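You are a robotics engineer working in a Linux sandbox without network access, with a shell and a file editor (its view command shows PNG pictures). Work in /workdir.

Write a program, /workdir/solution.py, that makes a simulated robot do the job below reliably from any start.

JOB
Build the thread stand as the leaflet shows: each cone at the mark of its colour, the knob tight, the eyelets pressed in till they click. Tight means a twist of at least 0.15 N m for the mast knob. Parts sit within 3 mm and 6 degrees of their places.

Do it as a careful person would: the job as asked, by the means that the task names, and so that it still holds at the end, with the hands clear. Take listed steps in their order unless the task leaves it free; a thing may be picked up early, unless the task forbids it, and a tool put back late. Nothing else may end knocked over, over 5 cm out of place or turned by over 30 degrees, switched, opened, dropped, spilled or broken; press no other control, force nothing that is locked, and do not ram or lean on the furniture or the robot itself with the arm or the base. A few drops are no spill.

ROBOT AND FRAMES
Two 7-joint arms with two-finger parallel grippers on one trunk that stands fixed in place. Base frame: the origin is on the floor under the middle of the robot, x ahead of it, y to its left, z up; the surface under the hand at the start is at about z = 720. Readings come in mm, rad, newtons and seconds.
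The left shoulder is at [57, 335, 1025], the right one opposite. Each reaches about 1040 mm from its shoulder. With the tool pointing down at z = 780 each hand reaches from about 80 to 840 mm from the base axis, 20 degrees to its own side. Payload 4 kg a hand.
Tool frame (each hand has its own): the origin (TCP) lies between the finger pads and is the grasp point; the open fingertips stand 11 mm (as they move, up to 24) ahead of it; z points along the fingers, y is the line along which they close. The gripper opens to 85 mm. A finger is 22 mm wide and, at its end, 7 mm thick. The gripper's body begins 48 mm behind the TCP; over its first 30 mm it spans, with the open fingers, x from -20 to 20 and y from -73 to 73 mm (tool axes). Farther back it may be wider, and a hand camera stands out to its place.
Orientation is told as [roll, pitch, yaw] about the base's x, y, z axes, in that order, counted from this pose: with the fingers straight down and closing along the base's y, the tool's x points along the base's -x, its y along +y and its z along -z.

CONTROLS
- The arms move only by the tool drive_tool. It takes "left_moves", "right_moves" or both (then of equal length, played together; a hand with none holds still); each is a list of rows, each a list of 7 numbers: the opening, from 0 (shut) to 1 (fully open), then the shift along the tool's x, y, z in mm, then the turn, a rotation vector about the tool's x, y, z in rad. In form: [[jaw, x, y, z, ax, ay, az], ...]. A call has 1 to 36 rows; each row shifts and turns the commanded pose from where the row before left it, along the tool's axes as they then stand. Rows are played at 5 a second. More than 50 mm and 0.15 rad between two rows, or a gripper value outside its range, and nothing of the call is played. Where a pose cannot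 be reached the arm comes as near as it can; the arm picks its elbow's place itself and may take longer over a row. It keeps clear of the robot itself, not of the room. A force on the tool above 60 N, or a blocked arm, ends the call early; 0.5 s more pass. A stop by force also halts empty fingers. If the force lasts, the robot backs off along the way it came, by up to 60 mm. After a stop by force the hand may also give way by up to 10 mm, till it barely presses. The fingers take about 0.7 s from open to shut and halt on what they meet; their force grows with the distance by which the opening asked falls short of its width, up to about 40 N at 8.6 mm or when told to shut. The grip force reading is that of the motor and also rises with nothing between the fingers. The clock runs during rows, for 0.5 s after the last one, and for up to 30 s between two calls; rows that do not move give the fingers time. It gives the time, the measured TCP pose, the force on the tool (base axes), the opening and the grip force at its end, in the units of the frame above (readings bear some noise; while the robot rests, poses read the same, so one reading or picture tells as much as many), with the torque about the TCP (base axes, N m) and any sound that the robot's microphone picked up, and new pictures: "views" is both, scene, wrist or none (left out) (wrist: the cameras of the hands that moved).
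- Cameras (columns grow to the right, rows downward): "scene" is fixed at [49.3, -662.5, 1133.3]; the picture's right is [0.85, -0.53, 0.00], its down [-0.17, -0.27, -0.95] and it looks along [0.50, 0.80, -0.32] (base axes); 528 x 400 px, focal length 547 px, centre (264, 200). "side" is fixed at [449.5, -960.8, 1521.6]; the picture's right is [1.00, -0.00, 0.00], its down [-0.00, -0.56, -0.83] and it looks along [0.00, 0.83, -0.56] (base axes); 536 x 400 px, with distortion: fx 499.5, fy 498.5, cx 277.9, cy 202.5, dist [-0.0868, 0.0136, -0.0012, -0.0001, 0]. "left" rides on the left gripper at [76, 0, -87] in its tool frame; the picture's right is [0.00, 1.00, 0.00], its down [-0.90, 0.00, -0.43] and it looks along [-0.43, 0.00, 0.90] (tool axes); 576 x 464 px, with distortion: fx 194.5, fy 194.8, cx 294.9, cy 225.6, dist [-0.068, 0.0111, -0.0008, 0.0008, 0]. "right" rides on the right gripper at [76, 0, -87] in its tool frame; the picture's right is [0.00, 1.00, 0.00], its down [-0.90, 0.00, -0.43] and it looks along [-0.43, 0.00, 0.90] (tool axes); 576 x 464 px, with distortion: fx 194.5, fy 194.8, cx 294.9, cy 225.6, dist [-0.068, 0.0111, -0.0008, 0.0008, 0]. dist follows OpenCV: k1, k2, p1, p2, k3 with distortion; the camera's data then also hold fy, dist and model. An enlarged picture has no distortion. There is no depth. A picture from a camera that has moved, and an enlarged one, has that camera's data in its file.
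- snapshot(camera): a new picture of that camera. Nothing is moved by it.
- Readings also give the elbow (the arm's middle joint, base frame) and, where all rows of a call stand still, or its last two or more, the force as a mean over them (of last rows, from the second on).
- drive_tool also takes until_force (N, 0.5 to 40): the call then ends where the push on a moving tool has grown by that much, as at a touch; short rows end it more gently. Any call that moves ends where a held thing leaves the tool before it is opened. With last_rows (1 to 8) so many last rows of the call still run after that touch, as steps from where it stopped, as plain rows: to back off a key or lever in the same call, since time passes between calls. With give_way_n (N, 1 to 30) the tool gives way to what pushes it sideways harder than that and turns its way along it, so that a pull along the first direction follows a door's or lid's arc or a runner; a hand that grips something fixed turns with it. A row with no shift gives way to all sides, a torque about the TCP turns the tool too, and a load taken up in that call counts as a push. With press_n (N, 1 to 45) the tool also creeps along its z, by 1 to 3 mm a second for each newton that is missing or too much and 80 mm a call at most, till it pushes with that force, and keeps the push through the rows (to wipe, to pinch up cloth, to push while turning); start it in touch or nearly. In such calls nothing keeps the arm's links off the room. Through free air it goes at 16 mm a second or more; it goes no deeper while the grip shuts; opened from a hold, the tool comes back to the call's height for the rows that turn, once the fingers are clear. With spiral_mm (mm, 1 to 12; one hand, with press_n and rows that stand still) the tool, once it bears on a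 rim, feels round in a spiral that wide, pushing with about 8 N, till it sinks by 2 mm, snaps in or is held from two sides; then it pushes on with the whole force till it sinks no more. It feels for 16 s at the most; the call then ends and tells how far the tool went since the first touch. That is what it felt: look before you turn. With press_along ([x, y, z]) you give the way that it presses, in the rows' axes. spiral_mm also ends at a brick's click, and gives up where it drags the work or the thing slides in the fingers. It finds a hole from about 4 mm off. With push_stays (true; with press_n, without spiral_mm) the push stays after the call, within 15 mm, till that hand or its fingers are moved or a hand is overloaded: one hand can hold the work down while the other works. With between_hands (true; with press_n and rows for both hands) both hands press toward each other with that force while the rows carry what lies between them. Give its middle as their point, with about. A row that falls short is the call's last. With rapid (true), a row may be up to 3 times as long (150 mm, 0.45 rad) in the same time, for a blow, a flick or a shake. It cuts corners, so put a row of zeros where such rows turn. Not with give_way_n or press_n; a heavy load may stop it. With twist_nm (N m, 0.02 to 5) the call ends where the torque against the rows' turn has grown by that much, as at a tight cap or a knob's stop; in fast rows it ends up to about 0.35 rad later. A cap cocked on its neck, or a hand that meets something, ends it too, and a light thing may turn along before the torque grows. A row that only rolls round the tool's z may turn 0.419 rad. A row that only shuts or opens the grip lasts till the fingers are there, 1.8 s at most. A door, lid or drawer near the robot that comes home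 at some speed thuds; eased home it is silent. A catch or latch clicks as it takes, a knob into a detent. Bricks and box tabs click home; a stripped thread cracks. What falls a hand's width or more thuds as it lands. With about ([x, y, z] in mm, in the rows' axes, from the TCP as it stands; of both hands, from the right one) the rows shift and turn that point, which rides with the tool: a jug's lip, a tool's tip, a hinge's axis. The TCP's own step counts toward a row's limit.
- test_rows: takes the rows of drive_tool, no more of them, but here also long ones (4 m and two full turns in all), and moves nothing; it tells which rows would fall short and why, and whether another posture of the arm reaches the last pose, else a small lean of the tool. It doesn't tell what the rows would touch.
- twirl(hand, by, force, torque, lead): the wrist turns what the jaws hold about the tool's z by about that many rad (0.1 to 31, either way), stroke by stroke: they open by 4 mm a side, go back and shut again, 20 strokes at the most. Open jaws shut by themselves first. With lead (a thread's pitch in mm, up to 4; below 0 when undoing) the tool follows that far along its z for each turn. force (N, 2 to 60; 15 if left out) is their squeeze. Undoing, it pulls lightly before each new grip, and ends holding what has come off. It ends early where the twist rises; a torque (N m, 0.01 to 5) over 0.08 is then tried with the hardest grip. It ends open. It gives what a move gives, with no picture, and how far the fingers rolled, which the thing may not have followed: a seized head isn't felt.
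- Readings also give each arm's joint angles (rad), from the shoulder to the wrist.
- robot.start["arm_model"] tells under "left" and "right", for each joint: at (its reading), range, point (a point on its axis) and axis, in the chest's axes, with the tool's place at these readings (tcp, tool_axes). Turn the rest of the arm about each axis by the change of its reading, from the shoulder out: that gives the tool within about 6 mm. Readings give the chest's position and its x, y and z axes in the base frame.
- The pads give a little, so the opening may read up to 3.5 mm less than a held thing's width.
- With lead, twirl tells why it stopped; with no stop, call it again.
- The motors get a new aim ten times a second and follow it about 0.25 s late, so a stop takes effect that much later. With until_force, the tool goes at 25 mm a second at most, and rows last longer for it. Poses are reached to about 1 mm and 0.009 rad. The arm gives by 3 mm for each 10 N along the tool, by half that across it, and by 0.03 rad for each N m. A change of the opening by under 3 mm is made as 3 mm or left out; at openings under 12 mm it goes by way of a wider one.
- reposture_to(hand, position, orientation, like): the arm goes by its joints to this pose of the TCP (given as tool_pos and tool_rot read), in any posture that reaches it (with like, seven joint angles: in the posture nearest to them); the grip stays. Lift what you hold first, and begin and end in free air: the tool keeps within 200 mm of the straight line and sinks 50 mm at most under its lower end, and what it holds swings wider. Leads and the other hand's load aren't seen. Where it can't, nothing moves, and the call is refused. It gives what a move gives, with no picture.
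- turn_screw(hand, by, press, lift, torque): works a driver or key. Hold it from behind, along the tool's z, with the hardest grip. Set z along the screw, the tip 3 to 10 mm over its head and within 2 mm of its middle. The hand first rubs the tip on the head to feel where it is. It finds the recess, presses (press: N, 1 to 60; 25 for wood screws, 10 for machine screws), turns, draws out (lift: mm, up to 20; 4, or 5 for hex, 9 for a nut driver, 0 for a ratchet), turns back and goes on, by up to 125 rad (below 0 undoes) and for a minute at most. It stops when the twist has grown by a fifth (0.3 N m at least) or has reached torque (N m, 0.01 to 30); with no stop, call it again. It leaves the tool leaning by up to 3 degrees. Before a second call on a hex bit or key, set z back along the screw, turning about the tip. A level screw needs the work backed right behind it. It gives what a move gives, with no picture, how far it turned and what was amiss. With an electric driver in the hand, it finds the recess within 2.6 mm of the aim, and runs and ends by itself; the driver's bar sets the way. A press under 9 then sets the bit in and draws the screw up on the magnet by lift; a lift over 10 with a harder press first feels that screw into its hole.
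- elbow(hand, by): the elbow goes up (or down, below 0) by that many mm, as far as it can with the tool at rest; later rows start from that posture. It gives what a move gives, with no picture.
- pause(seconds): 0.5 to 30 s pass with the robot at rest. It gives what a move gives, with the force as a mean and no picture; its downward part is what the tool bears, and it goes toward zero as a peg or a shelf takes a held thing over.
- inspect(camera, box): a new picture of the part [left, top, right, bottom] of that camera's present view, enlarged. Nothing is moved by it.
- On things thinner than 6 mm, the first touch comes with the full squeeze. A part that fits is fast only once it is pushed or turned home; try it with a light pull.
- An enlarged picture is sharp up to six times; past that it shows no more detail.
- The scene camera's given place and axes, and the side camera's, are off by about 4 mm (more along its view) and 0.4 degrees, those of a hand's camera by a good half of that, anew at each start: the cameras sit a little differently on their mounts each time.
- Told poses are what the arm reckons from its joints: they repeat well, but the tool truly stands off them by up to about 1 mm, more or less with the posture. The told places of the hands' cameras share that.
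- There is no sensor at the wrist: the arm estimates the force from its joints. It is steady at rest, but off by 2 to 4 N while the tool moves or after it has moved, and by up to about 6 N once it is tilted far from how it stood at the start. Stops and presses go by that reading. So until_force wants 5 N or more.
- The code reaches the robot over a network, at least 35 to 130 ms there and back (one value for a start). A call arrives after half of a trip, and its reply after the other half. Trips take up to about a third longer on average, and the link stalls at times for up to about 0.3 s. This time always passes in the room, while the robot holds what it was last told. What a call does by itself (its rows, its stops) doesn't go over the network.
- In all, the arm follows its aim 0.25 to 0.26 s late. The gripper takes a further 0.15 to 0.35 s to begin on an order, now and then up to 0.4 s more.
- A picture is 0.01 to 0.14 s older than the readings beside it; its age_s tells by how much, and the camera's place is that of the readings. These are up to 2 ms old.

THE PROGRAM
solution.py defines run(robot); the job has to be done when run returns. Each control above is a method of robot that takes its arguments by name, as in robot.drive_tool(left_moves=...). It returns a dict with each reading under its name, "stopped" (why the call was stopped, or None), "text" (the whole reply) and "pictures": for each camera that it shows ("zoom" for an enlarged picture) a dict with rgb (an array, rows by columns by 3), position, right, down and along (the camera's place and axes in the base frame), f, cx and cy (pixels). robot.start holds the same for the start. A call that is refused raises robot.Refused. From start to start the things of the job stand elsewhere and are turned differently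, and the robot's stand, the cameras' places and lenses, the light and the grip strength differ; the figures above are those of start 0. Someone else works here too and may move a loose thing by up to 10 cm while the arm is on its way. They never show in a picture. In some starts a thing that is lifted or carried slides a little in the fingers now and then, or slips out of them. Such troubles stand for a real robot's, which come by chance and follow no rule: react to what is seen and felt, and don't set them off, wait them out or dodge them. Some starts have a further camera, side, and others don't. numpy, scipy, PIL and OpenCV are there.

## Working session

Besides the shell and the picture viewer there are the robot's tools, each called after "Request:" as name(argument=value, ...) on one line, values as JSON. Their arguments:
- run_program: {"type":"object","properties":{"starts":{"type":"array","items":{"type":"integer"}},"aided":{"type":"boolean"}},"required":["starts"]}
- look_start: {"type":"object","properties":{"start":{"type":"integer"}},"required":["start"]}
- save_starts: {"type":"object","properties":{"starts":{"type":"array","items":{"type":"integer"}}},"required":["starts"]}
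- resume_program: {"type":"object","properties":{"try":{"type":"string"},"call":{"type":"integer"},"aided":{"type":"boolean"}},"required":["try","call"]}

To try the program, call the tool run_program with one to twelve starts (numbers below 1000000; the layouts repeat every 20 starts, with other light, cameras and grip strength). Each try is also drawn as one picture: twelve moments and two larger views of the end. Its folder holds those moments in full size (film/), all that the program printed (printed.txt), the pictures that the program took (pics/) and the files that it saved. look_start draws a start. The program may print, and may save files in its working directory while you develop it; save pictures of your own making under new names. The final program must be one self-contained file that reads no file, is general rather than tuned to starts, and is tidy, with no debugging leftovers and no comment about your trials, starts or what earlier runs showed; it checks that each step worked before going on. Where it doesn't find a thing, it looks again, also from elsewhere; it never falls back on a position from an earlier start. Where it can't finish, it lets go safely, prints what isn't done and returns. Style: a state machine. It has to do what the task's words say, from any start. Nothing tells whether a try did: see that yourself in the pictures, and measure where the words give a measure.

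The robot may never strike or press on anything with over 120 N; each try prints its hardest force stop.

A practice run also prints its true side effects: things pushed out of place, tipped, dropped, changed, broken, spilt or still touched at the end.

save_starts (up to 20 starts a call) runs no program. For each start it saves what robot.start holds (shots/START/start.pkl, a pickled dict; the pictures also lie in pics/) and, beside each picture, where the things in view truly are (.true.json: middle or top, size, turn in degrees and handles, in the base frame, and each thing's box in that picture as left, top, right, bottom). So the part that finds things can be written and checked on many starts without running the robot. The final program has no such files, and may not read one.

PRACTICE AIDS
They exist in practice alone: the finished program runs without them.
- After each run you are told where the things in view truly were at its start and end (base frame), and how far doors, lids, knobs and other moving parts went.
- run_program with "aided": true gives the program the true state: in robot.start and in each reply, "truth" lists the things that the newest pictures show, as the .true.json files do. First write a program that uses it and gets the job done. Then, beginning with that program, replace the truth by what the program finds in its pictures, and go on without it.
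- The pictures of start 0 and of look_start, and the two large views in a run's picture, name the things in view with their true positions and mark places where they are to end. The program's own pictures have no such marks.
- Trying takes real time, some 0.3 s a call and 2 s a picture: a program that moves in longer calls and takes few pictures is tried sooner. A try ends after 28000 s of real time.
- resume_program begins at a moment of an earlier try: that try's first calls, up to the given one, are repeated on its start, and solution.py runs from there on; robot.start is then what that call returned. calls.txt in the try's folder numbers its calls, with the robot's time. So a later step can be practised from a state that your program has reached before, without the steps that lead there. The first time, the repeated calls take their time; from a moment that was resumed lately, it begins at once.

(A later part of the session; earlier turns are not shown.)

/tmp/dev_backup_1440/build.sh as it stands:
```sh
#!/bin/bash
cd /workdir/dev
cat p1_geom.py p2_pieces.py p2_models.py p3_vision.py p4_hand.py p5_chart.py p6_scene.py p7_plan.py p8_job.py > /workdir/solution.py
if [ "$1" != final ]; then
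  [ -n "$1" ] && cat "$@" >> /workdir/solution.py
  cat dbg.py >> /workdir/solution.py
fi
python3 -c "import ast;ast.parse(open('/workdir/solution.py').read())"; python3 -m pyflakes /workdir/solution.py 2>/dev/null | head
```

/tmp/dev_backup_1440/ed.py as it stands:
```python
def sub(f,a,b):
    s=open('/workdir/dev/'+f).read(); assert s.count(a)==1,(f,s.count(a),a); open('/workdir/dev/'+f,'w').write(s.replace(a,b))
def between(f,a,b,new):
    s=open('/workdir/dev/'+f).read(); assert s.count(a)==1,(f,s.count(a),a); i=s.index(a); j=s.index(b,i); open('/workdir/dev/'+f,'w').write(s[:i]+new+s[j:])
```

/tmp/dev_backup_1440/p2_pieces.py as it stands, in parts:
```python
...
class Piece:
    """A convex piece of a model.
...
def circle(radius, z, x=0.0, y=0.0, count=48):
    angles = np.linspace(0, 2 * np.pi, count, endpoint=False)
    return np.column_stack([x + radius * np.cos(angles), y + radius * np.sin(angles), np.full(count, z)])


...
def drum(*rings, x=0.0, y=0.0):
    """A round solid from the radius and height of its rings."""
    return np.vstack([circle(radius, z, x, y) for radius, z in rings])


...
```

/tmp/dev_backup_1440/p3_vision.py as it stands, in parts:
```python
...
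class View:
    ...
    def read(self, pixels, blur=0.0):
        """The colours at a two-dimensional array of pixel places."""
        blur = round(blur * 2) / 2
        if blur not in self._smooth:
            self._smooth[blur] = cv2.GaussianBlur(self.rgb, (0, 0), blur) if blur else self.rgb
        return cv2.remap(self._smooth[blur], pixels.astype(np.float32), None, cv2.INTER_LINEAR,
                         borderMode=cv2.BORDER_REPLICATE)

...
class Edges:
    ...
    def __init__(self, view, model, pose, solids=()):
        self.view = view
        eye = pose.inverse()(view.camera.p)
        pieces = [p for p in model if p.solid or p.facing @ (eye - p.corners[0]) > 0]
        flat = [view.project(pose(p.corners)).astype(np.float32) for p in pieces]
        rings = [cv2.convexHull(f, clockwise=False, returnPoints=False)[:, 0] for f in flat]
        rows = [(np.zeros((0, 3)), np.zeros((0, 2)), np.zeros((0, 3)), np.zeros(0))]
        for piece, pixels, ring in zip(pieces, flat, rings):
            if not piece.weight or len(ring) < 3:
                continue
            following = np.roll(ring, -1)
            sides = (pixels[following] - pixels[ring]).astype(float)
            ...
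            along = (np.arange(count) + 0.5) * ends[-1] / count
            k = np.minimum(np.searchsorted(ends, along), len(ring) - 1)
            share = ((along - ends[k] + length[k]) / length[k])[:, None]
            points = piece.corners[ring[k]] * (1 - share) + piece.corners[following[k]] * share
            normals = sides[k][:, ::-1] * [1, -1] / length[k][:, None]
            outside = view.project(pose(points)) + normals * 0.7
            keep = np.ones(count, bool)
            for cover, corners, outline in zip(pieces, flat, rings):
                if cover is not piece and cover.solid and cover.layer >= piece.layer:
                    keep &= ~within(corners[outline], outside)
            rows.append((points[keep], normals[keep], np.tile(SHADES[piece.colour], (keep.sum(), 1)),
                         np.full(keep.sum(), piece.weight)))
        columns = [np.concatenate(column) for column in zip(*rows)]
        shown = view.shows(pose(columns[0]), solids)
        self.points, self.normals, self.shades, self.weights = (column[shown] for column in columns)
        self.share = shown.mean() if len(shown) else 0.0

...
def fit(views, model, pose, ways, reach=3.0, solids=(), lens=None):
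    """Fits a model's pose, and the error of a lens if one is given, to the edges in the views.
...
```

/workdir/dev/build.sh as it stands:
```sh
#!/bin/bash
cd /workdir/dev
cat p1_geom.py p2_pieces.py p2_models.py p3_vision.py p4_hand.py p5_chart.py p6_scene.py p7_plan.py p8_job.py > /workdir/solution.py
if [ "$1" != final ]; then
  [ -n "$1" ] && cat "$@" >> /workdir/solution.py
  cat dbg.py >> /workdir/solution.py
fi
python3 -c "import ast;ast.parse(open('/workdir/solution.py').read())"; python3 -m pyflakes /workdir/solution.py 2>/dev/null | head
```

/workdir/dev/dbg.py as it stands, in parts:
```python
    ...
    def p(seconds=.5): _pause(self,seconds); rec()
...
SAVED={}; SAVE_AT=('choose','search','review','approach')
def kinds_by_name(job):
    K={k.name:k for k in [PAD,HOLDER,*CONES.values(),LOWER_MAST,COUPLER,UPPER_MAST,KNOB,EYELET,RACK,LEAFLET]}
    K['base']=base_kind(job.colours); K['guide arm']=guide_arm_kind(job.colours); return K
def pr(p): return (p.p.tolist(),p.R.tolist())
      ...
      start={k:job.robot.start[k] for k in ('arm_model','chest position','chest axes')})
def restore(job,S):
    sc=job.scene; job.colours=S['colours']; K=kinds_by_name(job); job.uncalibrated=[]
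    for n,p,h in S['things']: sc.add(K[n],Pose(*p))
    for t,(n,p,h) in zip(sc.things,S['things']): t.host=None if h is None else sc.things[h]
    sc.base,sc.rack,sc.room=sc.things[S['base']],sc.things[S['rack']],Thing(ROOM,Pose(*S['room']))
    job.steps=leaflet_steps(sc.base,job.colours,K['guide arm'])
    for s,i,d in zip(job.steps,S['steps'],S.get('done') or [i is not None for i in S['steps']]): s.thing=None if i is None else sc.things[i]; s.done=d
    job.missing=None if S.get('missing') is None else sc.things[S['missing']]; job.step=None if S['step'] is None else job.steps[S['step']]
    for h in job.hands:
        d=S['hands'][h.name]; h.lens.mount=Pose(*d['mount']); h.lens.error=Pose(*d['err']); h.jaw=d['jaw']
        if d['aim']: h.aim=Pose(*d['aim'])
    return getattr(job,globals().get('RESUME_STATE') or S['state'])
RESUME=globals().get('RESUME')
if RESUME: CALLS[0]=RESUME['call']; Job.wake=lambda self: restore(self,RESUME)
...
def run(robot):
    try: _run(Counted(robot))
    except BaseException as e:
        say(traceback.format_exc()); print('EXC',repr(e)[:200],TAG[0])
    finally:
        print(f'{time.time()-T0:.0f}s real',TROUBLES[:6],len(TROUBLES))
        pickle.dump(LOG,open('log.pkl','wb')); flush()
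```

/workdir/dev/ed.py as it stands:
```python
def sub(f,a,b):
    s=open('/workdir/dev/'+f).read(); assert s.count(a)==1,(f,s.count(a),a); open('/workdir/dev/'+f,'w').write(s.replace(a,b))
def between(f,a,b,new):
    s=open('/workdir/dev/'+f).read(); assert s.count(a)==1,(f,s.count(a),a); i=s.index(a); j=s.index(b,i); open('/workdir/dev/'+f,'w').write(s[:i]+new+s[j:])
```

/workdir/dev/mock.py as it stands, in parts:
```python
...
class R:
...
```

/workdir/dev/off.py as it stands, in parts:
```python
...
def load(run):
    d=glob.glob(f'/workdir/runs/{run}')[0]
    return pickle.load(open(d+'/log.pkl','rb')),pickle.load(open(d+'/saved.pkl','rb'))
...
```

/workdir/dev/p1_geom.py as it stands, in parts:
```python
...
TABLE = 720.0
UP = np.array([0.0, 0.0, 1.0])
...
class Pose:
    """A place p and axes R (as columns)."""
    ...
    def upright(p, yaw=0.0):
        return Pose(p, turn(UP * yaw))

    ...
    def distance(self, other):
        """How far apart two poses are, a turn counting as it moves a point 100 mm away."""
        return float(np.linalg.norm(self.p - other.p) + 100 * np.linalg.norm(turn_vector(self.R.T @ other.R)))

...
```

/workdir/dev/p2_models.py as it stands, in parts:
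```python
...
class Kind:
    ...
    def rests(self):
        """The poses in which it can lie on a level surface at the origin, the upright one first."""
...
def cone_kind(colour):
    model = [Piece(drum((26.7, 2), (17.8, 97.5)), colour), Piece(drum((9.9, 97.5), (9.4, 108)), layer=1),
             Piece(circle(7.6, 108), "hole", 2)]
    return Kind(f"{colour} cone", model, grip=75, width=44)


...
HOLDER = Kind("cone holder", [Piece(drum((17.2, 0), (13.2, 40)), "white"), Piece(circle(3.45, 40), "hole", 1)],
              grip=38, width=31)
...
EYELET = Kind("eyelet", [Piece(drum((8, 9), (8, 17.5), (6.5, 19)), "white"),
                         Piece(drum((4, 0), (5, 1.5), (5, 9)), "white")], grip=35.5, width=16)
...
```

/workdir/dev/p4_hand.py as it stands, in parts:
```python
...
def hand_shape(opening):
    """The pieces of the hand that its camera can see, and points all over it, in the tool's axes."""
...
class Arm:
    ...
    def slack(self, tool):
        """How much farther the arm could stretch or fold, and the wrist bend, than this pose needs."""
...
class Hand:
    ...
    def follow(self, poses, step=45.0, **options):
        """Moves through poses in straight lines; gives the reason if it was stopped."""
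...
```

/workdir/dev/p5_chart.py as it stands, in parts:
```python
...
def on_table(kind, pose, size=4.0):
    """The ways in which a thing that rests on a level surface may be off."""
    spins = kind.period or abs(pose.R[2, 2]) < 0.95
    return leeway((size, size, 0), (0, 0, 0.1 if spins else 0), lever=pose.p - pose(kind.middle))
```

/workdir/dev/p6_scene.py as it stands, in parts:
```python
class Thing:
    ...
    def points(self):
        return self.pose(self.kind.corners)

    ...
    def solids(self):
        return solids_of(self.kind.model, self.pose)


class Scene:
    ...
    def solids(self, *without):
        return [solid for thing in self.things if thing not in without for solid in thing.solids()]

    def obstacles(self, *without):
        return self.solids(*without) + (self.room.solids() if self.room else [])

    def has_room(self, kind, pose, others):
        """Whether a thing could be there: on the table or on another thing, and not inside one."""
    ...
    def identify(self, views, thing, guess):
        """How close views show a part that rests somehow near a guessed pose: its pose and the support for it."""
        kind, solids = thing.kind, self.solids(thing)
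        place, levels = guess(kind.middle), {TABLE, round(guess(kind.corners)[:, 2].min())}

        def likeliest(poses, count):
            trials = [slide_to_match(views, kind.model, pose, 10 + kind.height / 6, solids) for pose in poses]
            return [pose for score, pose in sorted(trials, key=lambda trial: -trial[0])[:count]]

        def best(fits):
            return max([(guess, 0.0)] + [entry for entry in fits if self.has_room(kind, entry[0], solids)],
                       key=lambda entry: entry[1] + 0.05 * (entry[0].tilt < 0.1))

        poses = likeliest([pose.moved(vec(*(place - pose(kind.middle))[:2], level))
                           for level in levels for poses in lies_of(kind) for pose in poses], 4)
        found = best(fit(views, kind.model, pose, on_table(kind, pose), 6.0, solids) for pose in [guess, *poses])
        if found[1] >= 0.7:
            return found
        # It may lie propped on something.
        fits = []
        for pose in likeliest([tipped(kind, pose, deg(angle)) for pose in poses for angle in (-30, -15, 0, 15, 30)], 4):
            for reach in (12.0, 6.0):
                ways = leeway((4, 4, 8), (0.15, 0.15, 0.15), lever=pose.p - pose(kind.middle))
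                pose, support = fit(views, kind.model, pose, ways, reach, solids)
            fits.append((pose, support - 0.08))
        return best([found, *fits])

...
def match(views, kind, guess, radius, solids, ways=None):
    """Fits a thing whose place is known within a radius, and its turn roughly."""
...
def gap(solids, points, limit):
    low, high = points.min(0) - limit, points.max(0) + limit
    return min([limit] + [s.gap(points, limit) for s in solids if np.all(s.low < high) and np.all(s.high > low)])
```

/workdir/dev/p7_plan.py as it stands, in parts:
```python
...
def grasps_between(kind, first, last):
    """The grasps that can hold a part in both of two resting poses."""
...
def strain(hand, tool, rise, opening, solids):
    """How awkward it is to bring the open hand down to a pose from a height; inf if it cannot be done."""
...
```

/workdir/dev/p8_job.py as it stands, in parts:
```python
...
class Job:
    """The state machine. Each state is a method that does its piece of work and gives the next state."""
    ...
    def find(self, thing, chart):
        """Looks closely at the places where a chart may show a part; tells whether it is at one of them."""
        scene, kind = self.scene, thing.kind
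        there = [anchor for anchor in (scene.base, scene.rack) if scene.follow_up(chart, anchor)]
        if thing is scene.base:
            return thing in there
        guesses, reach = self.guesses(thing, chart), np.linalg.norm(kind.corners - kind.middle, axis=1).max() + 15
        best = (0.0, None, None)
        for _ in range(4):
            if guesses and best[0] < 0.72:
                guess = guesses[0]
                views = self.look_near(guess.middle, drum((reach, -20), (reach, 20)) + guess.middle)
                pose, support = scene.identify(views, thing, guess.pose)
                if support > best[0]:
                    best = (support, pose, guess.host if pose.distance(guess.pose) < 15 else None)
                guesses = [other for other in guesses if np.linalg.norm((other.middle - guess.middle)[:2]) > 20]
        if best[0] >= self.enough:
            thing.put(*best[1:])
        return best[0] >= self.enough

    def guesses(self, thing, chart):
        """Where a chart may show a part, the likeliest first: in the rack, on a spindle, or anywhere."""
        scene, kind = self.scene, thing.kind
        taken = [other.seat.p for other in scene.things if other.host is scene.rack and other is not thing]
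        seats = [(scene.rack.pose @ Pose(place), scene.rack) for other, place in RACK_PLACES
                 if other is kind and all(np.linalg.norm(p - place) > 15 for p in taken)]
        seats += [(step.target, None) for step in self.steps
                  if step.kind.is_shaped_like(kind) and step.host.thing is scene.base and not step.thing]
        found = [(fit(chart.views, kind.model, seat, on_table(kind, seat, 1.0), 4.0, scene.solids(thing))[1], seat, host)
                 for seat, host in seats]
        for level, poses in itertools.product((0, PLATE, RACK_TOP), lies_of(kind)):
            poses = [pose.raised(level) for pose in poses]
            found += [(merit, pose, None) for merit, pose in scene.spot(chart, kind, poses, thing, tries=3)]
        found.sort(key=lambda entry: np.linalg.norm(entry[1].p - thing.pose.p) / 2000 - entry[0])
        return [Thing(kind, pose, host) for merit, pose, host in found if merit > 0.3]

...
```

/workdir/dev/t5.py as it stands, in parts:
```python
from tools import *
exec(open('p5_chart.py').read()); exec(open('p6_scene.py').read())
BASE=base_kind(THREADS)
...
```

```bash
cd /workdir/dev; cat p1_geom.py p2_pieces.py p5_chart.py
```

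```text
"""Builds the thread stand: pads, holders, cones, masts, guide arm, knob and eyelets.

Lengths are in mm, angles in rad, forces in N; places are in the robot's base frame
unless a name says otherwise.
"""
import functools
import itertools

import cv2
import numpy as np
from scipy import ndimage
from scipy.spatial import ConvexHull, KDTree
from scipy.spatial.transform import Rotation

TABLE = 720.0
UP = np.array([0.0, 0.0, 1.0])
TOOL_DOWN = np.diag([-1.0, 1.0, -1.0])
SIDE = {"left": 1, "right": -1}
deg = np.radians


class Trouble(Exception):
    """A step did not work; it may work when it is tried again."""


class Dropped(Trouble):
    """The part has left the fingers."""


# ---------------------------------------------------------------- poses

def turn(vector):
    """The matrix of a rotation vector."""
    return cv2.Rodrigues(np.asarray(vector, float))[0]


def turn_vector(matrix):
    return Rotation.from_matrix(matrix).as_rotvec()


def wrap(angle, period=2 * np.pi):
    return (angle + period / 2) % period - period / 2


def vec(x, y, z=0.0):
    return np.array([x, y, z], float)


def heading(angle):
    return vec(np.cos(angle), np.sin(angle))


class Pose:
    """A place p and axes R (as columns)."""

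    def __init__(self, p=(0, 0, 0), R=None):
        self.p = np.array(p, float)
        self.R = np.eye(3) if R is None else np.array(R, float)

    @staticmethod
    def upright(p, yaw=0.0):
        return Pose(p, turn(UP * yaw))

    @staticmethod
    def tool(p, yaw):
        """A tool that points straight down."""
        return Pose(p, turn(UP * yaw) @ TOOL_DOWN)

    def __call__(self, points):
        return np.asarray(points, float) @ self.R.T + self.p

    def __matmul__(self, other):
        return Pose(self(other.p), self.R @ other.R)

    def inverse(self):
        return Pose(-self.R.T @ self.p, self.R.T)

    def moved(self, shift):
        return Pose(self.p + shift, self.R)

    def raised(self, height):
        return self.moved(UP * height)

    def nudged(self, change):
        """Shifted by change[:3] and turned by change[3:], both in the outer axes."""
        return Pose(self.p + change[:3], turn(change[3:]) @ self.R)

    def distance(self, other):
        """How far apart two poses are, a turn counting as it moves a point 100 mm away."""
        return float(np.linalg.norm(self.p - other.p) + 100 * np.linalg.norm(turn_vector(self.R.T @ other.R)))

    @property
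    def yaw(self):
        return float(np.arctan2(-self.R[0, 1], self.R[1, 1]))

    @property
    def tilt(self):
        """How far the z axis is from pointing up."""
        return float(np.arccos(np.clip(self.R[2, 2], -1, 1)))


# ---------------------------------------------------------------- convex shapes

# The way in which red, green and blue change at the edge of a patch of each colour.
SHADES = {None: (0, 0, 0), "metal": (0, 0, 0), "grey": (-0.5, -0.2, 0.4), "dark": (-0.33, -0.33, -0.33),
          "hole": (-0.33, -0.33, -0.33), "white": (-0.1, 0.1, 0.7), "red": (0.6, -0.6, 0.0), "yellow": (0.3, 0.3, -0.6),
          "blue": (-0.6, 0.0, 0.6), "green": (-0.6, 0.6, 0.0)}


class Piece:
    """A convex piece of a model.

    Outlines that lie against a solid of their own or a higher layer do not show. A flat
    piece shows only from the side that it faces. A piece of weight 0 is not looked for.
    """

    def __init__(self, corners, colour=None, layer=0, weight=1.0, facing=UP):
        self.corners = np.asarray(corners, float)
        self.solid = np.ptp(self.corners @ facing) > 1e-6
        self.colour, self.layer, self.weight, self.facing = colour, layer, weight, facing

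    def planes(self):
        few = self.corners[::3] if len(self.corners) >= 96 else self.corners
        return np.unique(ConvexHull(few).equations.round(5), axis=0)

    def skin(self, spacing):
        """Points spread over the surface."""
        points = []
        for a, b, c in self.corners[ConvexHull(self.corners).simplices]:
            count = int(np.ceil(max(map(np.linalg.norm, (b - a, c - a, c - b))) / spacing))
            u, v = np.array([(i, j) for i in range(count + 1) for j in range(count + 1 - i)]).T / count
            points.append(a + u[:, None] * (b - a) + v[:, None] * (c - a))
        points = np.vstack([self.corners, *points])
        return points[np.unique(np.round(points / spacing), axis=0, return_index=True)[1]]


class Solid:
    """A solid piece at its place in the room."""

    def __init__(self, piece, pose):
        self.corners = pose(piece.corners)
        self.low, self.high = self.corners.min(0), self.corners.max(0)
        self.normals = piece.planes[:, :3] @ pose.R.T
        self.offsets = piece.planes[:, 3] - self.normals @ pose.p

    def gap(self, points, limit):
        """About how far the nearest of the points is, up to a limit; below 0 if it is inside."""
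        near = points[np.all((points > self.low - limit) & (points < self.high + limit), axis=1)]
        return min(limit, (near @ self.normals.T + self.offsets).max(1).min()) if len(near) else limit

    def hides(self, eye, points, margin=1.0):
        """Which of the points lie behind it."""
        rays = points - eye
        length = np.linalg.norm(rays, axis=1)
        rate = rays / length[:, None] @ self.normals.T
        when = (margin - self.normals @ eye - self.offsets) / np.where(np.abs(rate) < 1e-9, 1e-9, rate)
        enter = np.where(rate < 0, when, 0).max(1, initial=0)
        leave = np.where(rate < 0, np.inf, when).min(1)
        return enter < np.minimum(leave, length - 2.5 * margin)


def solids_of(model, pose):
    return [Solid(piece, pose) for piece in model if piece.solid]


def circle(radius, z, x=0.0, y=0.0, count=48):
    angles = np.linspace(0, 2 * np.pi, count, endpoint=False)
    return np.column_stack([x + radius * np.cos(angles), y + radius * np.sin(angles), np.full(count, z)])


def oblong(depth, width, z, x=0.0, y=0.0, corner=0.0):
    signs = ((1, 1), (-1, 1), (-1, -1), (1, -1))
    return np.vstack([circle(corner, z, x + a * (depth / 2 - corner), y + b * (width / 2 - corner),
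                             16 if corner else 1) for a, b in signs])


def drum(*rings, x=0.0, y=0.0):
    """A round solid from the radius and height of its rings."""
    return np.vstack([circle(radius, z, x, y) for radius, z in rings])


def post(*squares):
    """A square solid from the width and height of its sections."""
    return np.vstack([oblong(width, width, z) for width, z in squares])


def block(depth, width, low, high, x=0.0, y=0.0):
    return np.vstack([oblong(depth, width, low, x, y), oblong(depth, width, high, x, y)])


# ---------------------------------------------------------------- finding things

COLOURS = ("metal", "grey", "dark", "white", "red", "yellow", "blue", "green", "wood")
CELL = 3.0
BORDER = 150
FOUND = 0.55


def colour_masks(view):
    """For each of COLOURS, the pixels that have it, judged against the wood of the table."""
    level = np.log(cv2.GaussianBlur(view.rgb, (0, 0), 0.7) + 8)
    red, warm, light = level[..., 0] - level[..., 1], level[..., 1] - level[..., 2], level.mean(-1)
    wood = (red > 0.04) & (red < 0.36) & (warm > 0.16) & (warm < 0.5)
    if wood.sum() < 500:
        return [np.zeros_like(wood)] * len(COLOURS)
    red, warm = red - np.median(red[wood]), warm - np.median(warm[wood])
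    weights = wood.astype(np.float32) + 1e-3
    light = light - cv2.GaussianBlur(light * weights, (0, 0), 14) / cv2.GaussianBlur(weights, (0, 0), 14)
    plain = (warm < -0.15) & (warm > -0.56) & (red > -0.42) & (red < 0.0)
    return (plain & (light > -0.75), plain & (light > -0.75) & (light < 0.2), (plain & (light < -0.35)) | (light < -0.9),
            plain & (light > 0.02), (red > 0.35) & (warm < 0), (warm > 0.4) & (np.abs(red) < 0.2),
            (red < -0.36) & (warm < -0.56), (red < -0.5) & (warm > -0.3),
            (np.abs(red) < 0.2) & (warm > -0.15) & (warm < 0.3))


class Chart:
    """What several whole views show over a patch of the table, level by level."""

    def __init__(self, views, low, high):
        self.views, self.low = views, np.array(low[:2], float)
        axes = [np.arange(a, b, CELL) for a, b in zip(low[:2], high[:2])]
        self.grid = np.stack(np.meshgrid(*axes, [TABLE], indexing="ij"), -1)[:, :, 0]
        self.masks, self.levels = [], {}
        for view in views:
            free = np.ones(view.rgb.shape[:2], np.float32)
            for solid in view.hand_solids:
                cv2.fillConvexPoly(free, cv2.convexHull(view.project(solid.corners).astype(np.int32)), 0)
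            free = cv2.erode(free, np.ones((7, 7)))
            self.masks.append([mask * free for mask in colour_masks(view)] + [free])

    def level(self, height):
        """For each colour, the share of the views that show it at each place at this height."""
        height = 5 * round(height / 5) if height < 50 else 10 * round(height / 10)
        if height not in self.levels:
            points, total = self.grid + UP * height, 0.0
            for view, masks in zip(self.views, self.masks):
                rays = points - view.camera.p
                steep = (np.maximum(-rays[..., 2:], 0) / np.linalg.norm(rays, axis=-1, keepdims=True)) ** 4
                pixels = view.project(points).astype(np.float32)
                total = total + steep * np.dstack([cv2.remap(mask, pixels, None, cv2.INTER_LINEAR) for mask in masks])
            shares = np.moveaxis(total[..., :-1] / (total[..., -1:] + 0.01), -1, 0).astype(np.float32)
            self.levels[height] = {colour: np.pad(share, BORDER, "edge") for colour, share in zip(COLOURS, shares)}
        return self.levels[height]

    def mean(self, colour, points):
        """For each place of a model, the share of its points that have a colour."""
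        rows, columns = self.grid.shape[:2]
        cells = np.round(points[:, :2] / CELL).astype(int) + BORDER
        return sum(self.level(z)[colour][i:i + rows, j:j + columns] for (i, j), z in zip(cells, points[:, 2])) / len(points)

    def guesses(self, kind, poses, count):
        """The likeliest places for a kind that rests in one of the poses: scores and poses."""
        scores = np.array([np.mean([self.mean(colour, inner) - 0.8 * self.mean(colour, outer)
                                    for colour, inner, outer in probes(kind, pose)], axis=0) for pose in poses])
        best = ndimage.gaussian_filter(scores.max(0), 0.7)
        peaks = np.argwhere((best == ndimage.maximum_filter(best, 9)) & (best > 0.25))
        peaks = sorted(peaks, key=lambda cell: -best[tuple(cell)])[:count]
        return [(float(best[i, j]), poses[scores[:, i, j].argmax()].moved(self.grid[i, j])) for i, j in peaks]


def probes(kind, pose):
    """For each coloured piece, points that should have its colour and points that should not."""
    if kind.probes:
        return [(colour, pose(inner), pose(outer)) for colour, inner, outer in kind.probes]
    found, ways = [], circle(1, 0, count=10)
    for piece in kind.model:
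        if piece.colour in COLOURS:
            corners = pose(piece.corners)
            middle = corners.mean(0)
            few = corners[np.linspace(0, len(corners) - 1, min(len(corners), 14)).astype(int)] - middle
            inner = middle + np.vstack([few * (0.7 if piece.solid else 0.5), few[::3] * 0.35])
            outer = [corners[(corners @ (ways + UP * rise).T).argmax(0)] + ways * 7 for rise in (-0.5, 0.5)]
            found.append((piece.colour, inner, np.vstack(outer)))
    return found


def turns_of(kind, middle=0.0, span=np.pi, step=deg(6)):
    """Upright poses at the origin that differ for this kind."""
    if not kind.period:
        return [Pose()]
    span = min(span, kind.period / 2)
    step = step if kind.period > np.pi else deg(15)
    return [Pose.upright((0, 0, 0), middle + yaw) for yaw in np.arange(-span, span - 1e-6, step)]


def lies_of(kind):
    """For each way in which a part can come to rest, the poses at the origin that differ for its kind."""
    lies = [turns_of(kind)]
    for rest in kind.rests[1:]:
        if kind.period > np.pi or rest.R[2, 0] > -1e-3:
            span = 0.1 if rest.tilt > 3.1 and not kind.period else np.pi if kind.reversible else 2 * np.pi
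            lies.append([Pose.upright((0, 0, 0), yaw) @ rest for yaw in np.arange(0, span, deg(10))])
    return lies


def tipped(kind, pose, angle):
    """A resting pose with one end propped up."""
    middle, level = pose(kind.middle), pose(kind.corners)[:, 2].min()
    pose = Pose(middle, turn(pose.R[:, 1] * angle)) @ pose.moved(-middle)
    return pose.raised(level - pose(kind.corners)[:, 2].min())


def on_table(kind, pose, size=4.0):
    """The ways in which a thing that rests on a level surface may be off."""
    spins = kind.period or abs(pose.R[2, 2]) < 0.95
    return leeway((size, size, 0), (0, 0, 0.1 if spins else 0), lever=pose.p - pose(kind.middle))
```

```bash
cd /workdir; awk -v a=840 -v b=858 '{n=substr($1,2)+0} n>=a&&n<=b' runs/020_start114/log.txt | grep -vE "spot|fit v\[[0-9]+, " | cut -c1-300 | head -40; echo; awk -v a=898 -v b=924 '{n=substr($1,2)+0} n>=a&&n<=b' runs/020_start21/log.txt | grep -vE "spot" | cut -c1-200; cat dev/t8.py
```

```text
[840 1409s]   TRUE red thread cone [540.0, 335.0, 828.0] tilt 97 yaw -140.0 [783.0, 873.0]
[840 1412s] carry:red cone w 43.2 F [-1.7 -0.1 -2.5] hold [55.61  0.   41.61]
[841 1412s]   TRUE red thread cone [463.0, 337.0, 791.0] tilt 4 yaw 162.0 [734.0, 848.0]
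[841 1416s] line_up:red cone 
[843 1417s]   fit v[186] sup 0.32 n 137 moved [-1.76  2.28  1.96] [2.1 1.7 0. ]
[843 1417s]   fit v[186] sup 0.40 n 139 moved [0.26 0.23 2.52] [ 0. -0. -0.]
[844 1419s]   SHORT at [459.4 343.6 806.3] yaw -59.6 tilt 120.2 for [460.01 340.76 800.51] yaw -59.8 tilt 116.9 d 12.2 J [-0.986, 0.974, -0.323, 2.136, -1.197, 0.808, -0.155] slack 118 wind 299 lean [ 0.45 -0.77 -0.45]
[844 1419s] TROUBLE Trouble the left hand did not get to its place
[844 1419s] recover:red cone 
[844 1419s] set_down:red cone 
[845 1419s] carry:red cone w 43.2 F [-3.2  1.5 15.8] hold [55.37 -0.4  38.15]
[846 1419s]   TRUE red thread cone [531.0, 324.0, 822.0] tilt 42 yaw -7.0 [757.0, 888.0]
[847 1427s]   TRUE red thread cone [542.0, 330.0, 794.0] tilt 4 yaw -48.0 [737.0, 850.0]
[847 1431s] line_up:red cone 
[849 1432s]   fit v[187] sup 0.37 n 146 moved [-0.74 -1.73 -2.11] [-1.5  0.3 -0.1]
[849 1432s]   fit v[187] sup 0.48 n 146 moved [-1.13 -1.42 -0.24] [-1.1  0.5 -0.1]
[850 1432s]   TRUE red thread cone [544.0, 335.0, 799.0] tilt 0 yaw -48.0 [745.0, 853.0]
[851 1434s]   settle 1 [-0.3 -0.3  0.2]5
[852 1434s]   fit v[188] sup 0.45 n 147 moved [-0.55 -1.6   0.01] [-1.4  0.4 -0. ]
[852 1434s]   fit v[188] sup 0.45 n 149 moved [-0.32 -0.75 -0.17] [-0.6  0.2 -0. ]
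[852 1434s] insert:red cone w 43.2 F [-0.4  0.8 -2.2] hold [58.74  0.94 36.26]
[853 1434s]   TRUE red thread cone [543.0, 335.0, 776.0] tilt 2 yaw -48.0 [721.0, 831.0]
[854 1438s]   settle 1 [-0.4  0.1 -0. ]3
[855 1439s] let_go:red cone w 43.2 F [-1.7 -0.5  3.2] hold [58.74  0.94 36.26] inseat [ 0.02 -0.67  0.4 ] yaw 0.0 tilt 0.2
[857 1443s] choose:red cone local [544.04 335.27 720.  ] yaw 90.0 tilt 0.0
[857 1443s]   FAILED red cone
[857 1443s] choose:red cone local [544.04 335.27 720.  ] yaw 90.0 tilt 0.0
[857 1443s] approach:cone holder right [ 572.08 -284.51  758.  ] yaw -45.0 tilt 180.0 -> [485.36  15.25 780.6 ] yaw -3.3 tilt 180.0

[898 1583s]   DROP cone holder [347.79 -64.85 823.2 ] yaw -15.0 tilt 0.0
[899 1583s]   TRUE cone holder [333.0, -34.0, 735.0] tilt 96 yaw -151.0 [710.0, 760.0]
[900 1587s] TROUBLE Dropped test drop
[900 1587s] recover:cone holder 
[904 1597s] choose:cone holder local [347.81 -64.58 720.05] yaw -15.0 tilt 0.2
[904 1597s] search:cone holder 
[922 1620s]   fit v[227, 228, 229] sup 0.91 n 428 moved [0.2  0.07 0.  ] [-0.  -0.  -0.1]
[922 1620s]   fit v[227, 228, 229] sup 0.91 n 428 moved [-0.79 -0.46  0.  ] [-0.  -0.  -3.4]
[922 1620s]   fit v[227, 228, 229] sup 0.91 n 428 moved [2.35 1.   0.  ] [-0.   0.   6.6]
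[922 1620s]   fit v[227, 228, 229] sup 0.25 n 410 moved [ 0.24 -0.64  0.  ] [-0.  -0.  -0.3]
[922 1620s]   fit v[227, 228, 229] sup 0.27 n 421 moved [1.36 0.48 0.  ] [-0.  -0.  -3.9]
[922 1620s]   cpu 9
[922 1620s] choose:cone holder local [341.92 -52.71 737.11] yaw -63.4 tilt 95.7
[922 1620s] TROUBLE Trouble the cone holder cannot be reached
[922 1620s] recover:cone holder 
# random lying parts: how many can be brought upright
import sys
src=open('/workdir/dev/mock.py').read().split("if __name__")[0]; exec(src)
import collections
def trial(n,seed):
    rng=np.random.default_rng(seed); r=R(n); job=Job(r); r.job=job; setup(job,n); sc=job.scene
    for h in job.hands: h.follow([h.rest])
    k=[0,3,6,7,9,10,11,12,13,14][seed%10]; k=k or 8
    for s in job.steps[:k]:
        t=next(t for t in sc.things if t.kind is s.kind and t not in [x.thing for x in job.steps]); t.put(s.target,s.host.thing); s.thing=t; s.done=True
    step=job.steps[k]; kind=step.kind
    cands=[t for t in sc.things if t.kind is kind and t not in [x.thing for x in job.steps]]; th=cands[0]
    for t in cands[1:]:
        s=Step(kind,step.host,step.seat,0); s.thing=t; s.done=True; job.steps.append(s)
    for _ in range(500):
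        rest=kind.rests[rng.integers(1,len(kind.rests))]; a=rng.random()*.5
        pl=vec(*(th.middle*(1-a)+a*sc.base.pose.p)[:2],720)+vec(*rng.normal(0,50,2)); pose=Pose.upright(pl,rng.random()*6.3)@rest
        if gap(sc.solids(th),pose(kind.skin),3)>0 and sc.has_room(kind,pose,sc.solids(th)): break
    th.put(pose); p0=pose; out=[]; t0=time.time(); state=job.choose
    try:
        while not step.done:
            if state==job.approach:
                m=job.move; out.append(m.hand.name[0]+str([round(np.degrees(np.pi-(p@m.grasp).tilt)) for p in(m.thing.pose,m.target)])+('' if m.host else f'T{np.degrees(m.target.tilt):.0f}'))
                if m.host: break
            state=state()
        ok=True
    except Trouble as e: out.append(str(e)); ok=False
    print('OK  ' if ok else 'FAIL',n,seed,kind.name,f"t{np.degrees(p0.tilt):.0f}",(p0(kind.corners).mean(0)[:2]-sc.base.pose.p[:2]).round(),f'gap {gap(sc.solids(th),p0(kind.skin),60):.0f}',' '.join(out),f'cpu {time.time()-t0:.0f}',flush=True)
    return job,th,p0
if __name__=='__main__':
  for seed in range(int(sys.argv[1]),int(sys.argv[2])): trial((seed*7+seed//10)%20,seed)
```

```bash
cd /workdir/dev; ./build.sh final; cat > dj.py <<'EOF'
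# a logged state in the mock: getjob(run, call)
import sys
exec(open('/workdir/dev/mock.py').read().split("if __name__")[0])
_d=open('/workdir/dev/dbg.py').read()
exec(_d[_d.index('def kinds_by_name'):_d.index('def pr(')]); exec(_d[_d.index('def restore'):_d.index('RESUME=globals')])
def ps(p): return f"{p.p} yaw {np.degrees(p.yaw):.0f} tilt {np.degrees(p.tilt):.0f}"
def getjob(run,call):
    S=pickle.load(open(f'/workdir/runs/{run}/saved.pkl','rb'))[call]; r=R(int(run.split('start')[1])%20); job=Job(r); r.job=job
    S=dict(S,steps=[],done=[],step=None); restore(job,S)
    for h in job.hands: h.aim=h.pose; h.follow([h.rest])
    return job
EOF
cat > /tmp/d1.py <<'EOF'
exec(open('/workdir/dev/dj.py').read())
job=getjob('020_start21',922); th=[t for t in job.scene.things if t.kind is HOLDER and t.pose.tilt>1][0]; step=job.steps[3]
print(ps(th.pose)); sc=job.scene; kind=th.kind; solids=sc.obstacles(th)
pose=th.pose@Pose.upright((0,0,0),np.arctan2(th.pose.R[2,1],th.pose.R[2,0]))
starts=[pose@s for s in kind.symmetries if abs((pose@s).R[2,1])<.25]
print([ps(s) for s in starts],[np.degrees(r.tilt).round() for r in kind.rests])
for s in starts:
  for rest in kind.rests:
    for g in grasps_between(kind,s,rest):
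        t=s@g; pts=t(hand_shape(44)[1])
        print(f'rest {np.degrees(rest.tilt):.0f} {rest.R[2,0]:.1f}',ps(t),[round(min(999,strain(h,t,40,44,solids))) for h in job.hands],[round(h.arm.slack(t)) for h in job.hands],[(o.kind.name,round(gap(o.solids(),pts,14),1)) for o in sc.things if o is not th and gap(o.solids(),pts,14)<14])
job=getjob('020_start21',1055); th=[t for t in job.scene.things if t.kind is EYELET and t.pose.tilt>1][0]; kind=EYELET; sc=job.scene; solids=sc.obstacles(th)
print(ps(th.pose),[np.degrees(r.tilt).round() for r in kind.rests])
for rest in kind.rests:
    print(np.degrees(rest.tilt).round(),[(round(180-np.degrees((th.pose@g).tilt)),round(180-np.degrees((rest@g).tilt))) for g in grasps_between(kind,th.pose,rest)],[(round(180-np.degrees((kind.rests[0]@g).tilt)),round(180-np.degrees((rest@g).tilt))) for g in grasps_between(kind,kind.rests[0],rest)])
EOF
python3 /tmp/d1.py
```

```text
[341.9 -52.7 737.1] yaw -63 tilt 96
['[341.9 -52.7 737.1] yaw -63 tilt 96', '[341.9 -52.7 737.1] yaw 117 tilt 96'] [np.float64(0.0), np.float64(96.0), np.float64(180.0), np.float64(96.0)]
rest 0 0.0 [326.1 -21.2 744.4] yaw -63 tilt 129 [999, 999] [-25, 175] [('pad', np.float64(-1.7))]
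rest 0 0.0 [326.4 -21.8 746. ] yaw -63 tilt 144 [999, 999] [15, 222] [('pad', np.float64(-2.3))]
rest 0 0.0 [326.4 -21.8 746. ] yaw 117 tilt 144 [999, 999] [15, 222] [('pad', np.float64(-2.3))]
rest 0 0.0 [326.1 -21.2 744.4] yaw 117 tilt 129 [999, 999] [-25, 175] [('pad', np.float64(-1.7))]
rest 180 -0.0 [333.6 -36.1 746.6] yaw -63 tilt 156 [999, 213] [145, 124] [('pad', np.float64(0.2))]
rest 180 -0.0 [334.8 -38.4 747. ] yaw -63 tilt 141 [999, 213] [74, 131] [('pad', np.float64(1.6))]
rest 180 -0.0 [335.7 -40.3 743.4] yaw -63 tilt 126 [999, 999] [-47, 154] [('pad', np.float64(-0.6))]
rest 180 -0.0 [335.7 -40.3 743.4] yaw 117 tilt 126 [999, 999] [-47, 154] [('guide arm', np.float64(5.9)), ('pad', np.float64(-0.6))]
rest 180 -0.0 [334.8 -38.4 747. ] yaw 117 tilt 141 [999, 216] [74, 131] [('guide arm', np.float64(11.7)), ('pad', np.float64(1.6))]
rest 180 -0.0 [333.6 -36.1 746.6] yaw 117 tilt 156 [213, 213] [145, 124] [('pad', np.float64(0.2))]
rest 96 1.0 [326.1 -21.2 744.4] yaw -63 tilt 129 [999, 999] [-25, 175] [('pad', np.float64(-1.7))]
rest 96 1.0 [326.4 -21.8 746. ] yaw -63 tilt 144 [999, 999] [15, 222] [('pad', np.float64(-2.3))]
rest 96 1.0 [328.1 -25.1 746.9] yaw -63 tilt 159 [999, 999] [86, 207] [('pad', np.float64(-2.6))]
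rest 96 1.0 [329.7 -28.2 745.7] yaw -63 tilt 174 [999, 999] [167, 166] [('pad', np.float64(-2.9))]
rest 96 1.0 [331.  -30.9 745.6] yaw -63 tilt 171 [999, 999] [227, 137] [('pad', np.float64(-3.6))]
rest 96 1.0 [332.6 -34.1 746.5] yaw -63 tilt 156 [999, 999] [148, 125] [('pad', np.float64(-1.9))]
rest 96 1.0 [333.2 -35.3 746. ] yaw -63 tilt 141 [999, 999] [77, 130] [('pad', np.float64(-1.2))]
rest 96 1.0 [333.2 -35.3 744.3] yaw -63 tilt 126 [999, 999] [-36, 152] [('pad', np.float64(-2.6))]
rest 96 1.0 [333.2 -35.3 744.3] yaw 117 tilt 126 [999, 999] [-36, 152] [('guide arm', np.float64(2.7)), ('pad', np.float64(-2.6))]
rest 96 1.0 [333.2 -35.3 746. ] yaw 117 tilt 141 [999, 999] [77, 130] [('guide arm', np.float64(13.3)), ('pad', np.float64(-1.2))]
rest 96 1.0 [332.6 -34.1 746.5] yaw 117 tilt 156 [999, 999] [148, 125] [('pad', np.float64(-1.9))]
rest 96 1.0 [331.  -30.9 745.6] yaw 117 tilt 171 [999, 999] [227, 137] [('pad', np.float64(-3.6))]
rest 96 1.0 [329.7 -28.2 745.7] yaw 117 tilt 174 [999, 999] [167, 166] [('pad', np.float64(-2.9))]
rest 96 1.0 [328.1 -25.1 746.9] yaw 117 tilt 159 [999, 999] [86, 207] [('pad', np.float64(-2.6))]
rest 96 1.0 [326.4 -21.8 746. ] yaw 117 tilt 144 [999, 999] [15, 222] [('pad', np.float64(-2.3))]
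rest 96 1.0 [326.1 -21.2 744.4] yaw 117 tilt 129 [999, 999] [-25, 175] [('pad', np.float64(-1.7))]
rest 0 0.0 [326.4 -21.8 746. ] yaw 117 tilt 144 [999, 999] [15, 222] [('pad', np.float64(-2.3))]
rest 0 0.0 [326.1 -21.2 744.4] yaw 117 tilt 129 [999, 999] [-25, 175] [('pad', np.float64(-1.7))]
rest 0 0.0 [326.1 -21.2 744.4] yaw -63 tilt 129 [999, 999] [-25, 175] [('pad', np.float64(-1.7))]
rest 0 0.0 [326.4 -21.8 746. ] yaw -63 tilt 144 [999, 999] [15, 222] [('pad', np.float64(-2.3))]
rest 96 -1.0 [333.2 -35.3 744.3] yaw 117 tilt 126 [999, 999] [-36, 152] [('guide arm', np.float64(2.7)), ('pad', np.float64(-2.6))]
rest 96 -1.0 [333.2 -35.3 746. ] yaw 117 tilt 141 [999, 999] [77, 130] [('guide arm', np.float64(13.3)), ('pad', np.float64(-1.2))]
rest 96 -1.0 [332.6 -34.1 746.5] yaw 117 tilt 156 [999, 999] [148, 125] [('pad', np.float64(-1.9))]
rest 96 -1.0 [331.  -30.9 745.6] yaw 117 tilt 171 [999, 999] [227, 137] [('pad', np.float64(-3.6))]
rest 96 -1.0 [329.7 -28.2 745.7] yaw 117 tilt 174 [999, 999] [167, 166] [('pad', np.float64(-2.9))]
rest 96 -1.0 [328.1 -25.1 746.9] yaw 117 tilt 159 [999, 999] [86, 207] [('pad', np.float64(-2.6))]
rest 96 -1.0 [326.4 -21.8 746. ] yaw 117 tilt 144 [999, 999] [15, 222] [('pad', np.float64(-2.3))]
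rest 96 -1.0 [326.1 -21.2 744.4] yaw 117 tilt 129 [999, 999] [-25, 175] [('pad', np.float64(-1.7))]
rest 96 -1.0 [326.1 -21.2 744.4] yaw -63 tilt 129 [999, 999] [-25, 175] [('pad', np.float64(-1.7))]
rest 96 -1.0 [326.4 -21.8 746. ] yaw -63 tilt 144 [999, 999] [15, 222] [('pad', np.float64(-2.3))]
rest 96 -1.0 [328.1 -25.1 746.9] yaw -63 tilt 159 [999, 999] [86, 207] [('pad', np.float64(-2.6))]
rest 96 -1.0 [329.7 -28.2 745.7] yaw -63 tilt 174 [999, 999] [167, 166] [('pad', np.float64(-2.9))]
rest 96 -1.0 [331.  -30.9 745.6] yaw -63 tilt 171 [999, 999] [227, 137] [('pad', np.float64(-3.6))]
rest 96 -1.0 [332.6 -34.1 746.5] yaw -63 tilt 156 [999, 999] [148, 125] [('pad', np.float64(-1.9))]
rest 96 -1.0 [333.2 -35.3 746. ] yaw -63 tilt 141 [999, 999] [77, 130] [('pad', np.float64(-1.2))]
rest 96 -1.0 [333.2 -35.3 744.3] yaw -63 tilt 126 [999, 999] [-36, 152] [('pad', np.float64(-2.6))]
rest 180 -0.0 [335.7 -40.3 743.4] yaw 117 tilt 126 [999, 999] [-47, 154] [('guide arm', np.float64(5.9)), ('pad', np.float64(-0.6))]
rest 180 -0.0 [334.8 -38.4 747. ] yaw 117 tilt 141 [999, 216] [74, 131] [('guide arm', np.float64(11.7)), ('pad', np.float64(1.6))]
rest 180 -0.0 [333.6 -36.1 746.6] yaw 117 tilt 156 [213, 213] [145, 124] [('pad', np.float64(0.2))]
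rest 180 -0.0 [333.6 -36.1 746.6] yaw -63 tilt 156 [999, 213] [145, 124] [('pad', np.float64(0.2))]
rest 180 -0.0 [334.8 -38.4 747. ] yaw -63 tilt 141 [999, 213] [74, 131] [('pad', np.float64(1.6))]
rest 180 -0.0 [335.7 -40.3 743.4] yaw -63 tilt 126 [999, 999] [-47, 154] [('pad', np.float64(-0.6))]
[406.   79.1 739. ] yaw -0 tilt 180 [np.float64(0.0), np.float64(180.0), np.float64(90.0), np.float64(90.0)]
0.0 [] [(60, 60), (45, 45), (30, 30), (15, 15), (0, 0), (15, 15), (30, 30), (45, 45), (60, 60), (60, 60), (45, 45), (30, 30), (15, 15), (0, 0), (15, 15), (30, 30), (45, 45), (60, 60)]
180.0 [(15, 15), (30, 30), (45, 45), (60, 60), (60, 60), (45, 45), (30, 30), (15, 15), (0, 0), (15, 15), (30, 30), (45, 45), (60, 60), (60, 60), (45, 45), (30, 30), (15, 15), (0, 0)] []
90.0 [] [(30, 60), (45, 45), (60, 30), (60, 30), (45, 45), (30, 60)]
90.0 [] [(60, 30), (45, 45), (30, 60), (30, 60), (45, 45), (60, 30)]
```

```bash
cd /workdir/dev; rm -rf /tmp/dev_backup_1810; cp -r /workdir/dev /tmp/dev_backup_1810; python3 t8.py 0 100 > /tmp/t8_before.txt 2>&1 &
cd /workdir/dev; sleep 2; python3 - <<'EOF'
exec(open('ed.py').read())
# 1 identify with a seat
sub('p6_scene.py','''        """How close views show a part that rests somehow near a guessed pose: its pose and the support for it."""
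        kind, solids = thing.kind, self.solids(thing)
        place, levels = guess(kind.middle), {TABLE, round(guess(kind.corners)[:, 2].min())}
''','''        """How close views show a part that rests somehow near a guess: the support for it, its pose and its host."""
        kind, solids = thing.kind, self.solids(thing)
        place, levels = guess.middle, {TABLE, round(guess.points[:, 2].min())}
        if guess.host:
            pose, support = match(views, kind, guess.pose, 3.0, solids)
            if support >= 0.62:
                return support + 0.1, pose, guess.host
''')
sub('p6_scene.py','''            return max([(guess, 0.0)] + [entry for entry in fits if self.has_room(kind, entry[0], solids)],
                       key=lambda entry: entry[1] + 0.05 * (entry[0].tilt < 0.1))
''','''            return max([(guess.pose, 0.0)] + [entry for entry in fits if self.has_room(kind, entry[0], solids)],
                       key=lambda entry: entry[1] + 0.05 * (entry[0].tilt < 0.1))
''')
print(open('p6_scene.py').read()[3000:5200])
EOF
```

```text
ind, guess.pose, 3.0, solids)
            if support >= 0.62:
                return support + 0.1, pose, guess.host

        def likeliest(poses, count):
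            trials = [slide_to_match(views, kind.model, pose, 10 + kind.height / 6, solids) for pose in poses]
            return [pose for score, pose in sorted(trials, key=lambda trial: -trial[0])[:count]]

        def best(fits):
            return max([(guess.pose, 0.0)] + [entry for entry in fits if self.has_room(kind, entry[0], solids)],
                       key=lambda entry: entry[1] + 0.05 * (entry[0].tilt < 0.1))

        poses = likeliest([pose.moved(vec(*(place - pose(kind.middle))[:2], level))
                           for level in levels for poses in lies_of(kind) for pose in poses], 4)
        found = best(fit(views, kind.model, pose, on_table(kind, pose), 6.0, solids) for pose in [guess, *poses])
        if found[1] >= 0.7:
            return found
        # It may lie propped on something.
        fits = []
        for pose in likeliest([tipped(kind, pose, deg(angle)) for pose in poses for angle in (-30, -15, 0, 15, 30)], 4):
            for reach in (12.0, 6.0):
                ways = leeway((4, 4, 8), (0.15, 0.15, 0.15), lever=pose.p - pose(kind.middle))
                pose, support = fit(views, kind.model, pose, ways, reach, solids)
            fits.append((pose, support - 0.08))
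        return best([found, *fits])

    def follow_up(self, chart, anchor):
        """Finds the base or the rack in a chart, with what it carries; tells whether it is there."""
        riders = [thing for thing in self.things if thing.rides_on(anchor)]
        kind = rack_with([(t.kind, t.seat.p) for t in riders]) if anchor is self.rack else anchor.kind
        hiding = self.solids(anchor, *riders) if anchor is self.rack else self.solids(anchor)
        if fit(chart.views, kind.model, anchor.pose, on_table(kind, anchor.pose, 1.0), 3.0, hiding)[1] > 0.5:
            return True
        found = [entry for pose in turns_of(kind, anchor.pose.yaw, deg(32), deg(8)) if probes(kind, pose)
                 for entry in self.spot(chart, kind, [pose], anchor, *riders, tries=1)]
        merit, pose = max(found, key=lambda
```

```bash
cd /workdir/dev; cp /tmp/dev_backup_1810/p6_scene.py p6_scene.py; python3 - <<'EOF'
exec(open('ed.py').read())
# 1 identify with a seat
sub('p6_scene.py','''        """How close views show a part that rests somehow near a guessed pose: its pose and the support for it."""
        kind, solids = thing.kind, self.solids(thing)
        place, levels = guess(kind.middle), {TABLE, round(guess(kind.corners)[:, 2].min())}
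''','''        """How close views show a part that rests somehow near a guess: the support for it, its pose and its host."""
        kind, solids = thing.kind, self.solids(thing)
        place, levels = guess.middle, {TABLE, round(guess.points[:, 2].min())}
''')
sub('p6_scene.py','''            return max([(guess, 0.0)] + [entry for entry in fits if self.has_room(kind, entry[0], solids)],
                       key=lambda entry: entry[1] + 0.05 * (entry[0].tilt < 0.1))
''','''            found = [(0.0, guess.pose, None)]
            for pose, support in fits:
                if guess.host and pose.tilt < 0.1 and np.linalg.norm(pose.p - guess.pose.p) < 4:
                    found.append((support + 0.08, pose, guess.host))
                elif self.has_room(kind, pose, solids):
                    found.append((support, pose, None))
            return max(found, key=lambda entry: entry[0] + 0.05 * (entry[1].tilt < 0.1))
''')
sub('p6_scene.py','''        found = best(fit(views, kind.model, pose, on_table(kind, pose), 6.0, solids) for pose in [guess, *poses])
        if found[1] >= 0.7:
            return found
        # It may lie propped on something.
        fits = []
''','''        fits = [fit(views, kind.model, pose, on_table(kind, pose), 6.0, solids) for pose in [guess.pose, *poses]]
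        if best(fits)[0] >= 0.7:
            return best(fits)
        # It may lie propped on something.
''')
sub('p6_scene.py','''        return best([found, *fits])
''','''        return best(fits)
''')
sub('p8_job.py','''                pose, support = scene.identify(views, thing, guess.pose)
                if support > best[0]:
                    best = (support, pose, guess.host if pose.distance(guess.pose) < 15 else None)
''','''                best = max(best, scene.identify(views, thing, guess), key=lambda entry: entry[0])
''')
sub('p8_job.py','''        seats += [(step.target, None) for step in self.steps''','''        seats += [(step.target, scene.base) for step in self.steps''')
# 2 layers seen from below
sub('p3_vision.py','''                if cover is not piece and cover.solid and cover.layer >= piece.layer:
''','''                if cover is not piece and cover.covers(piece, eye):
''')
sub('p2_pieces.py','''    Outlines that lie against a solid of their own or a higher layer do not show. A flat
    piece shows only from the side that it faces. A piece of weight 0 is not looked for.
    """

    def __init__(self, corners, colour=None, layer=0, weight=1.0, facing=UP):
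        self.corners = np.asarray(corners, float)
        self.solid = np.ptp(self.corners @ facing) > 1e-6
        self.colour, self.layer, self.weight, self.facing = colour, layer, weight, facing
''','''    Layers count upward. A flat piece shows only from above, and one of weight 0 is not looked for.
    """

    def __init__(self, corners, colour=None, layer=0, weight=1.0):
        self.corners = np.asarray(corners, float)
        self.foot, self.solid = self.corners[:, 2].min(), np.ptp(self.corners[:, 2]) > 1e-6
        self.colour, self.layer, self.weight = colour, layer, weight

    def covers(self, other, eye):
        """Whether the other piece's outline does not show where it lies against this one."""
        return self.solid and (self.layer - other.layer) * (eye[2] - max(self.foot, other.foot)) >= 0
''')
sub('p3_vision.py','''        pieces = [p for p in model if p.solid or p.facing @ (eye - p.corners[0]) > 0]''','''        pieces = [p for p in model if p.solid or eye[2] > p.foot]''')
sub('p2_models.py','''             Piece(circle(7.6, 108), "hole", 2)]''','''             Piece(circle(7.6, 108), "hole", 2), Piece(drum((26.7, 0), (26.7, 2)), layer=-1, weight=0)]''')
EOF
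grep -n "facing" p*.py; sleep 200; cat /tmp/t8_before.txt | grep -c OK;  grep FAIL /tmp/t8_before.txt
```

```text
88
FAIL 16 8 knob t90 [  15. -138.] gap 4 the knob cannot be reached cpu 3
FAIL 9 21 cone holder t96 [ -46. -219.] gap 6 the cone holder cannot be reached cpu 4
FAIL 5 29 eyelet t90 [ -96. -156.] gap 2 the eyelet cannot be reached cpu 9
FAIL 15 36 threaded mast t90 [  77. -129.] gap 7 the threaded mast cannot be reached cpu 1
FAIL 12 44 lower mast t90 [  40. -170.] gap 2 the lower mast cannot be reached cpu 2
FAIL 0 48 knob t90 [ -22. -147.] gap 10 the knob cannot be reached cpu 3
FAIL 3 54 lower mast t90 [-62. -47.] gap 6 the lower mast cannot be reached cpu 2
FAIL 11 58 knob t90 [ 122. -233.] gap 5 the knob cannot be reached cpu 2
FAIL 9 69 eyelet t90 [ -25. -128.] gap 1 the eyelet cannot be reached cpu 6
FAIL 5 74 lower mast t90 [ -12. -131.] gap 1 the lower mast cannot be reached cpu 1
FAIL 10 86 threaded mast t90 [  63. -187.] gap 6 the threaded mast cannot be reached cpu 1
FAIL 2 99 eyelet t90 [ -61. -107.] gap 6 the eyelet cannot be reached cpu 7
```

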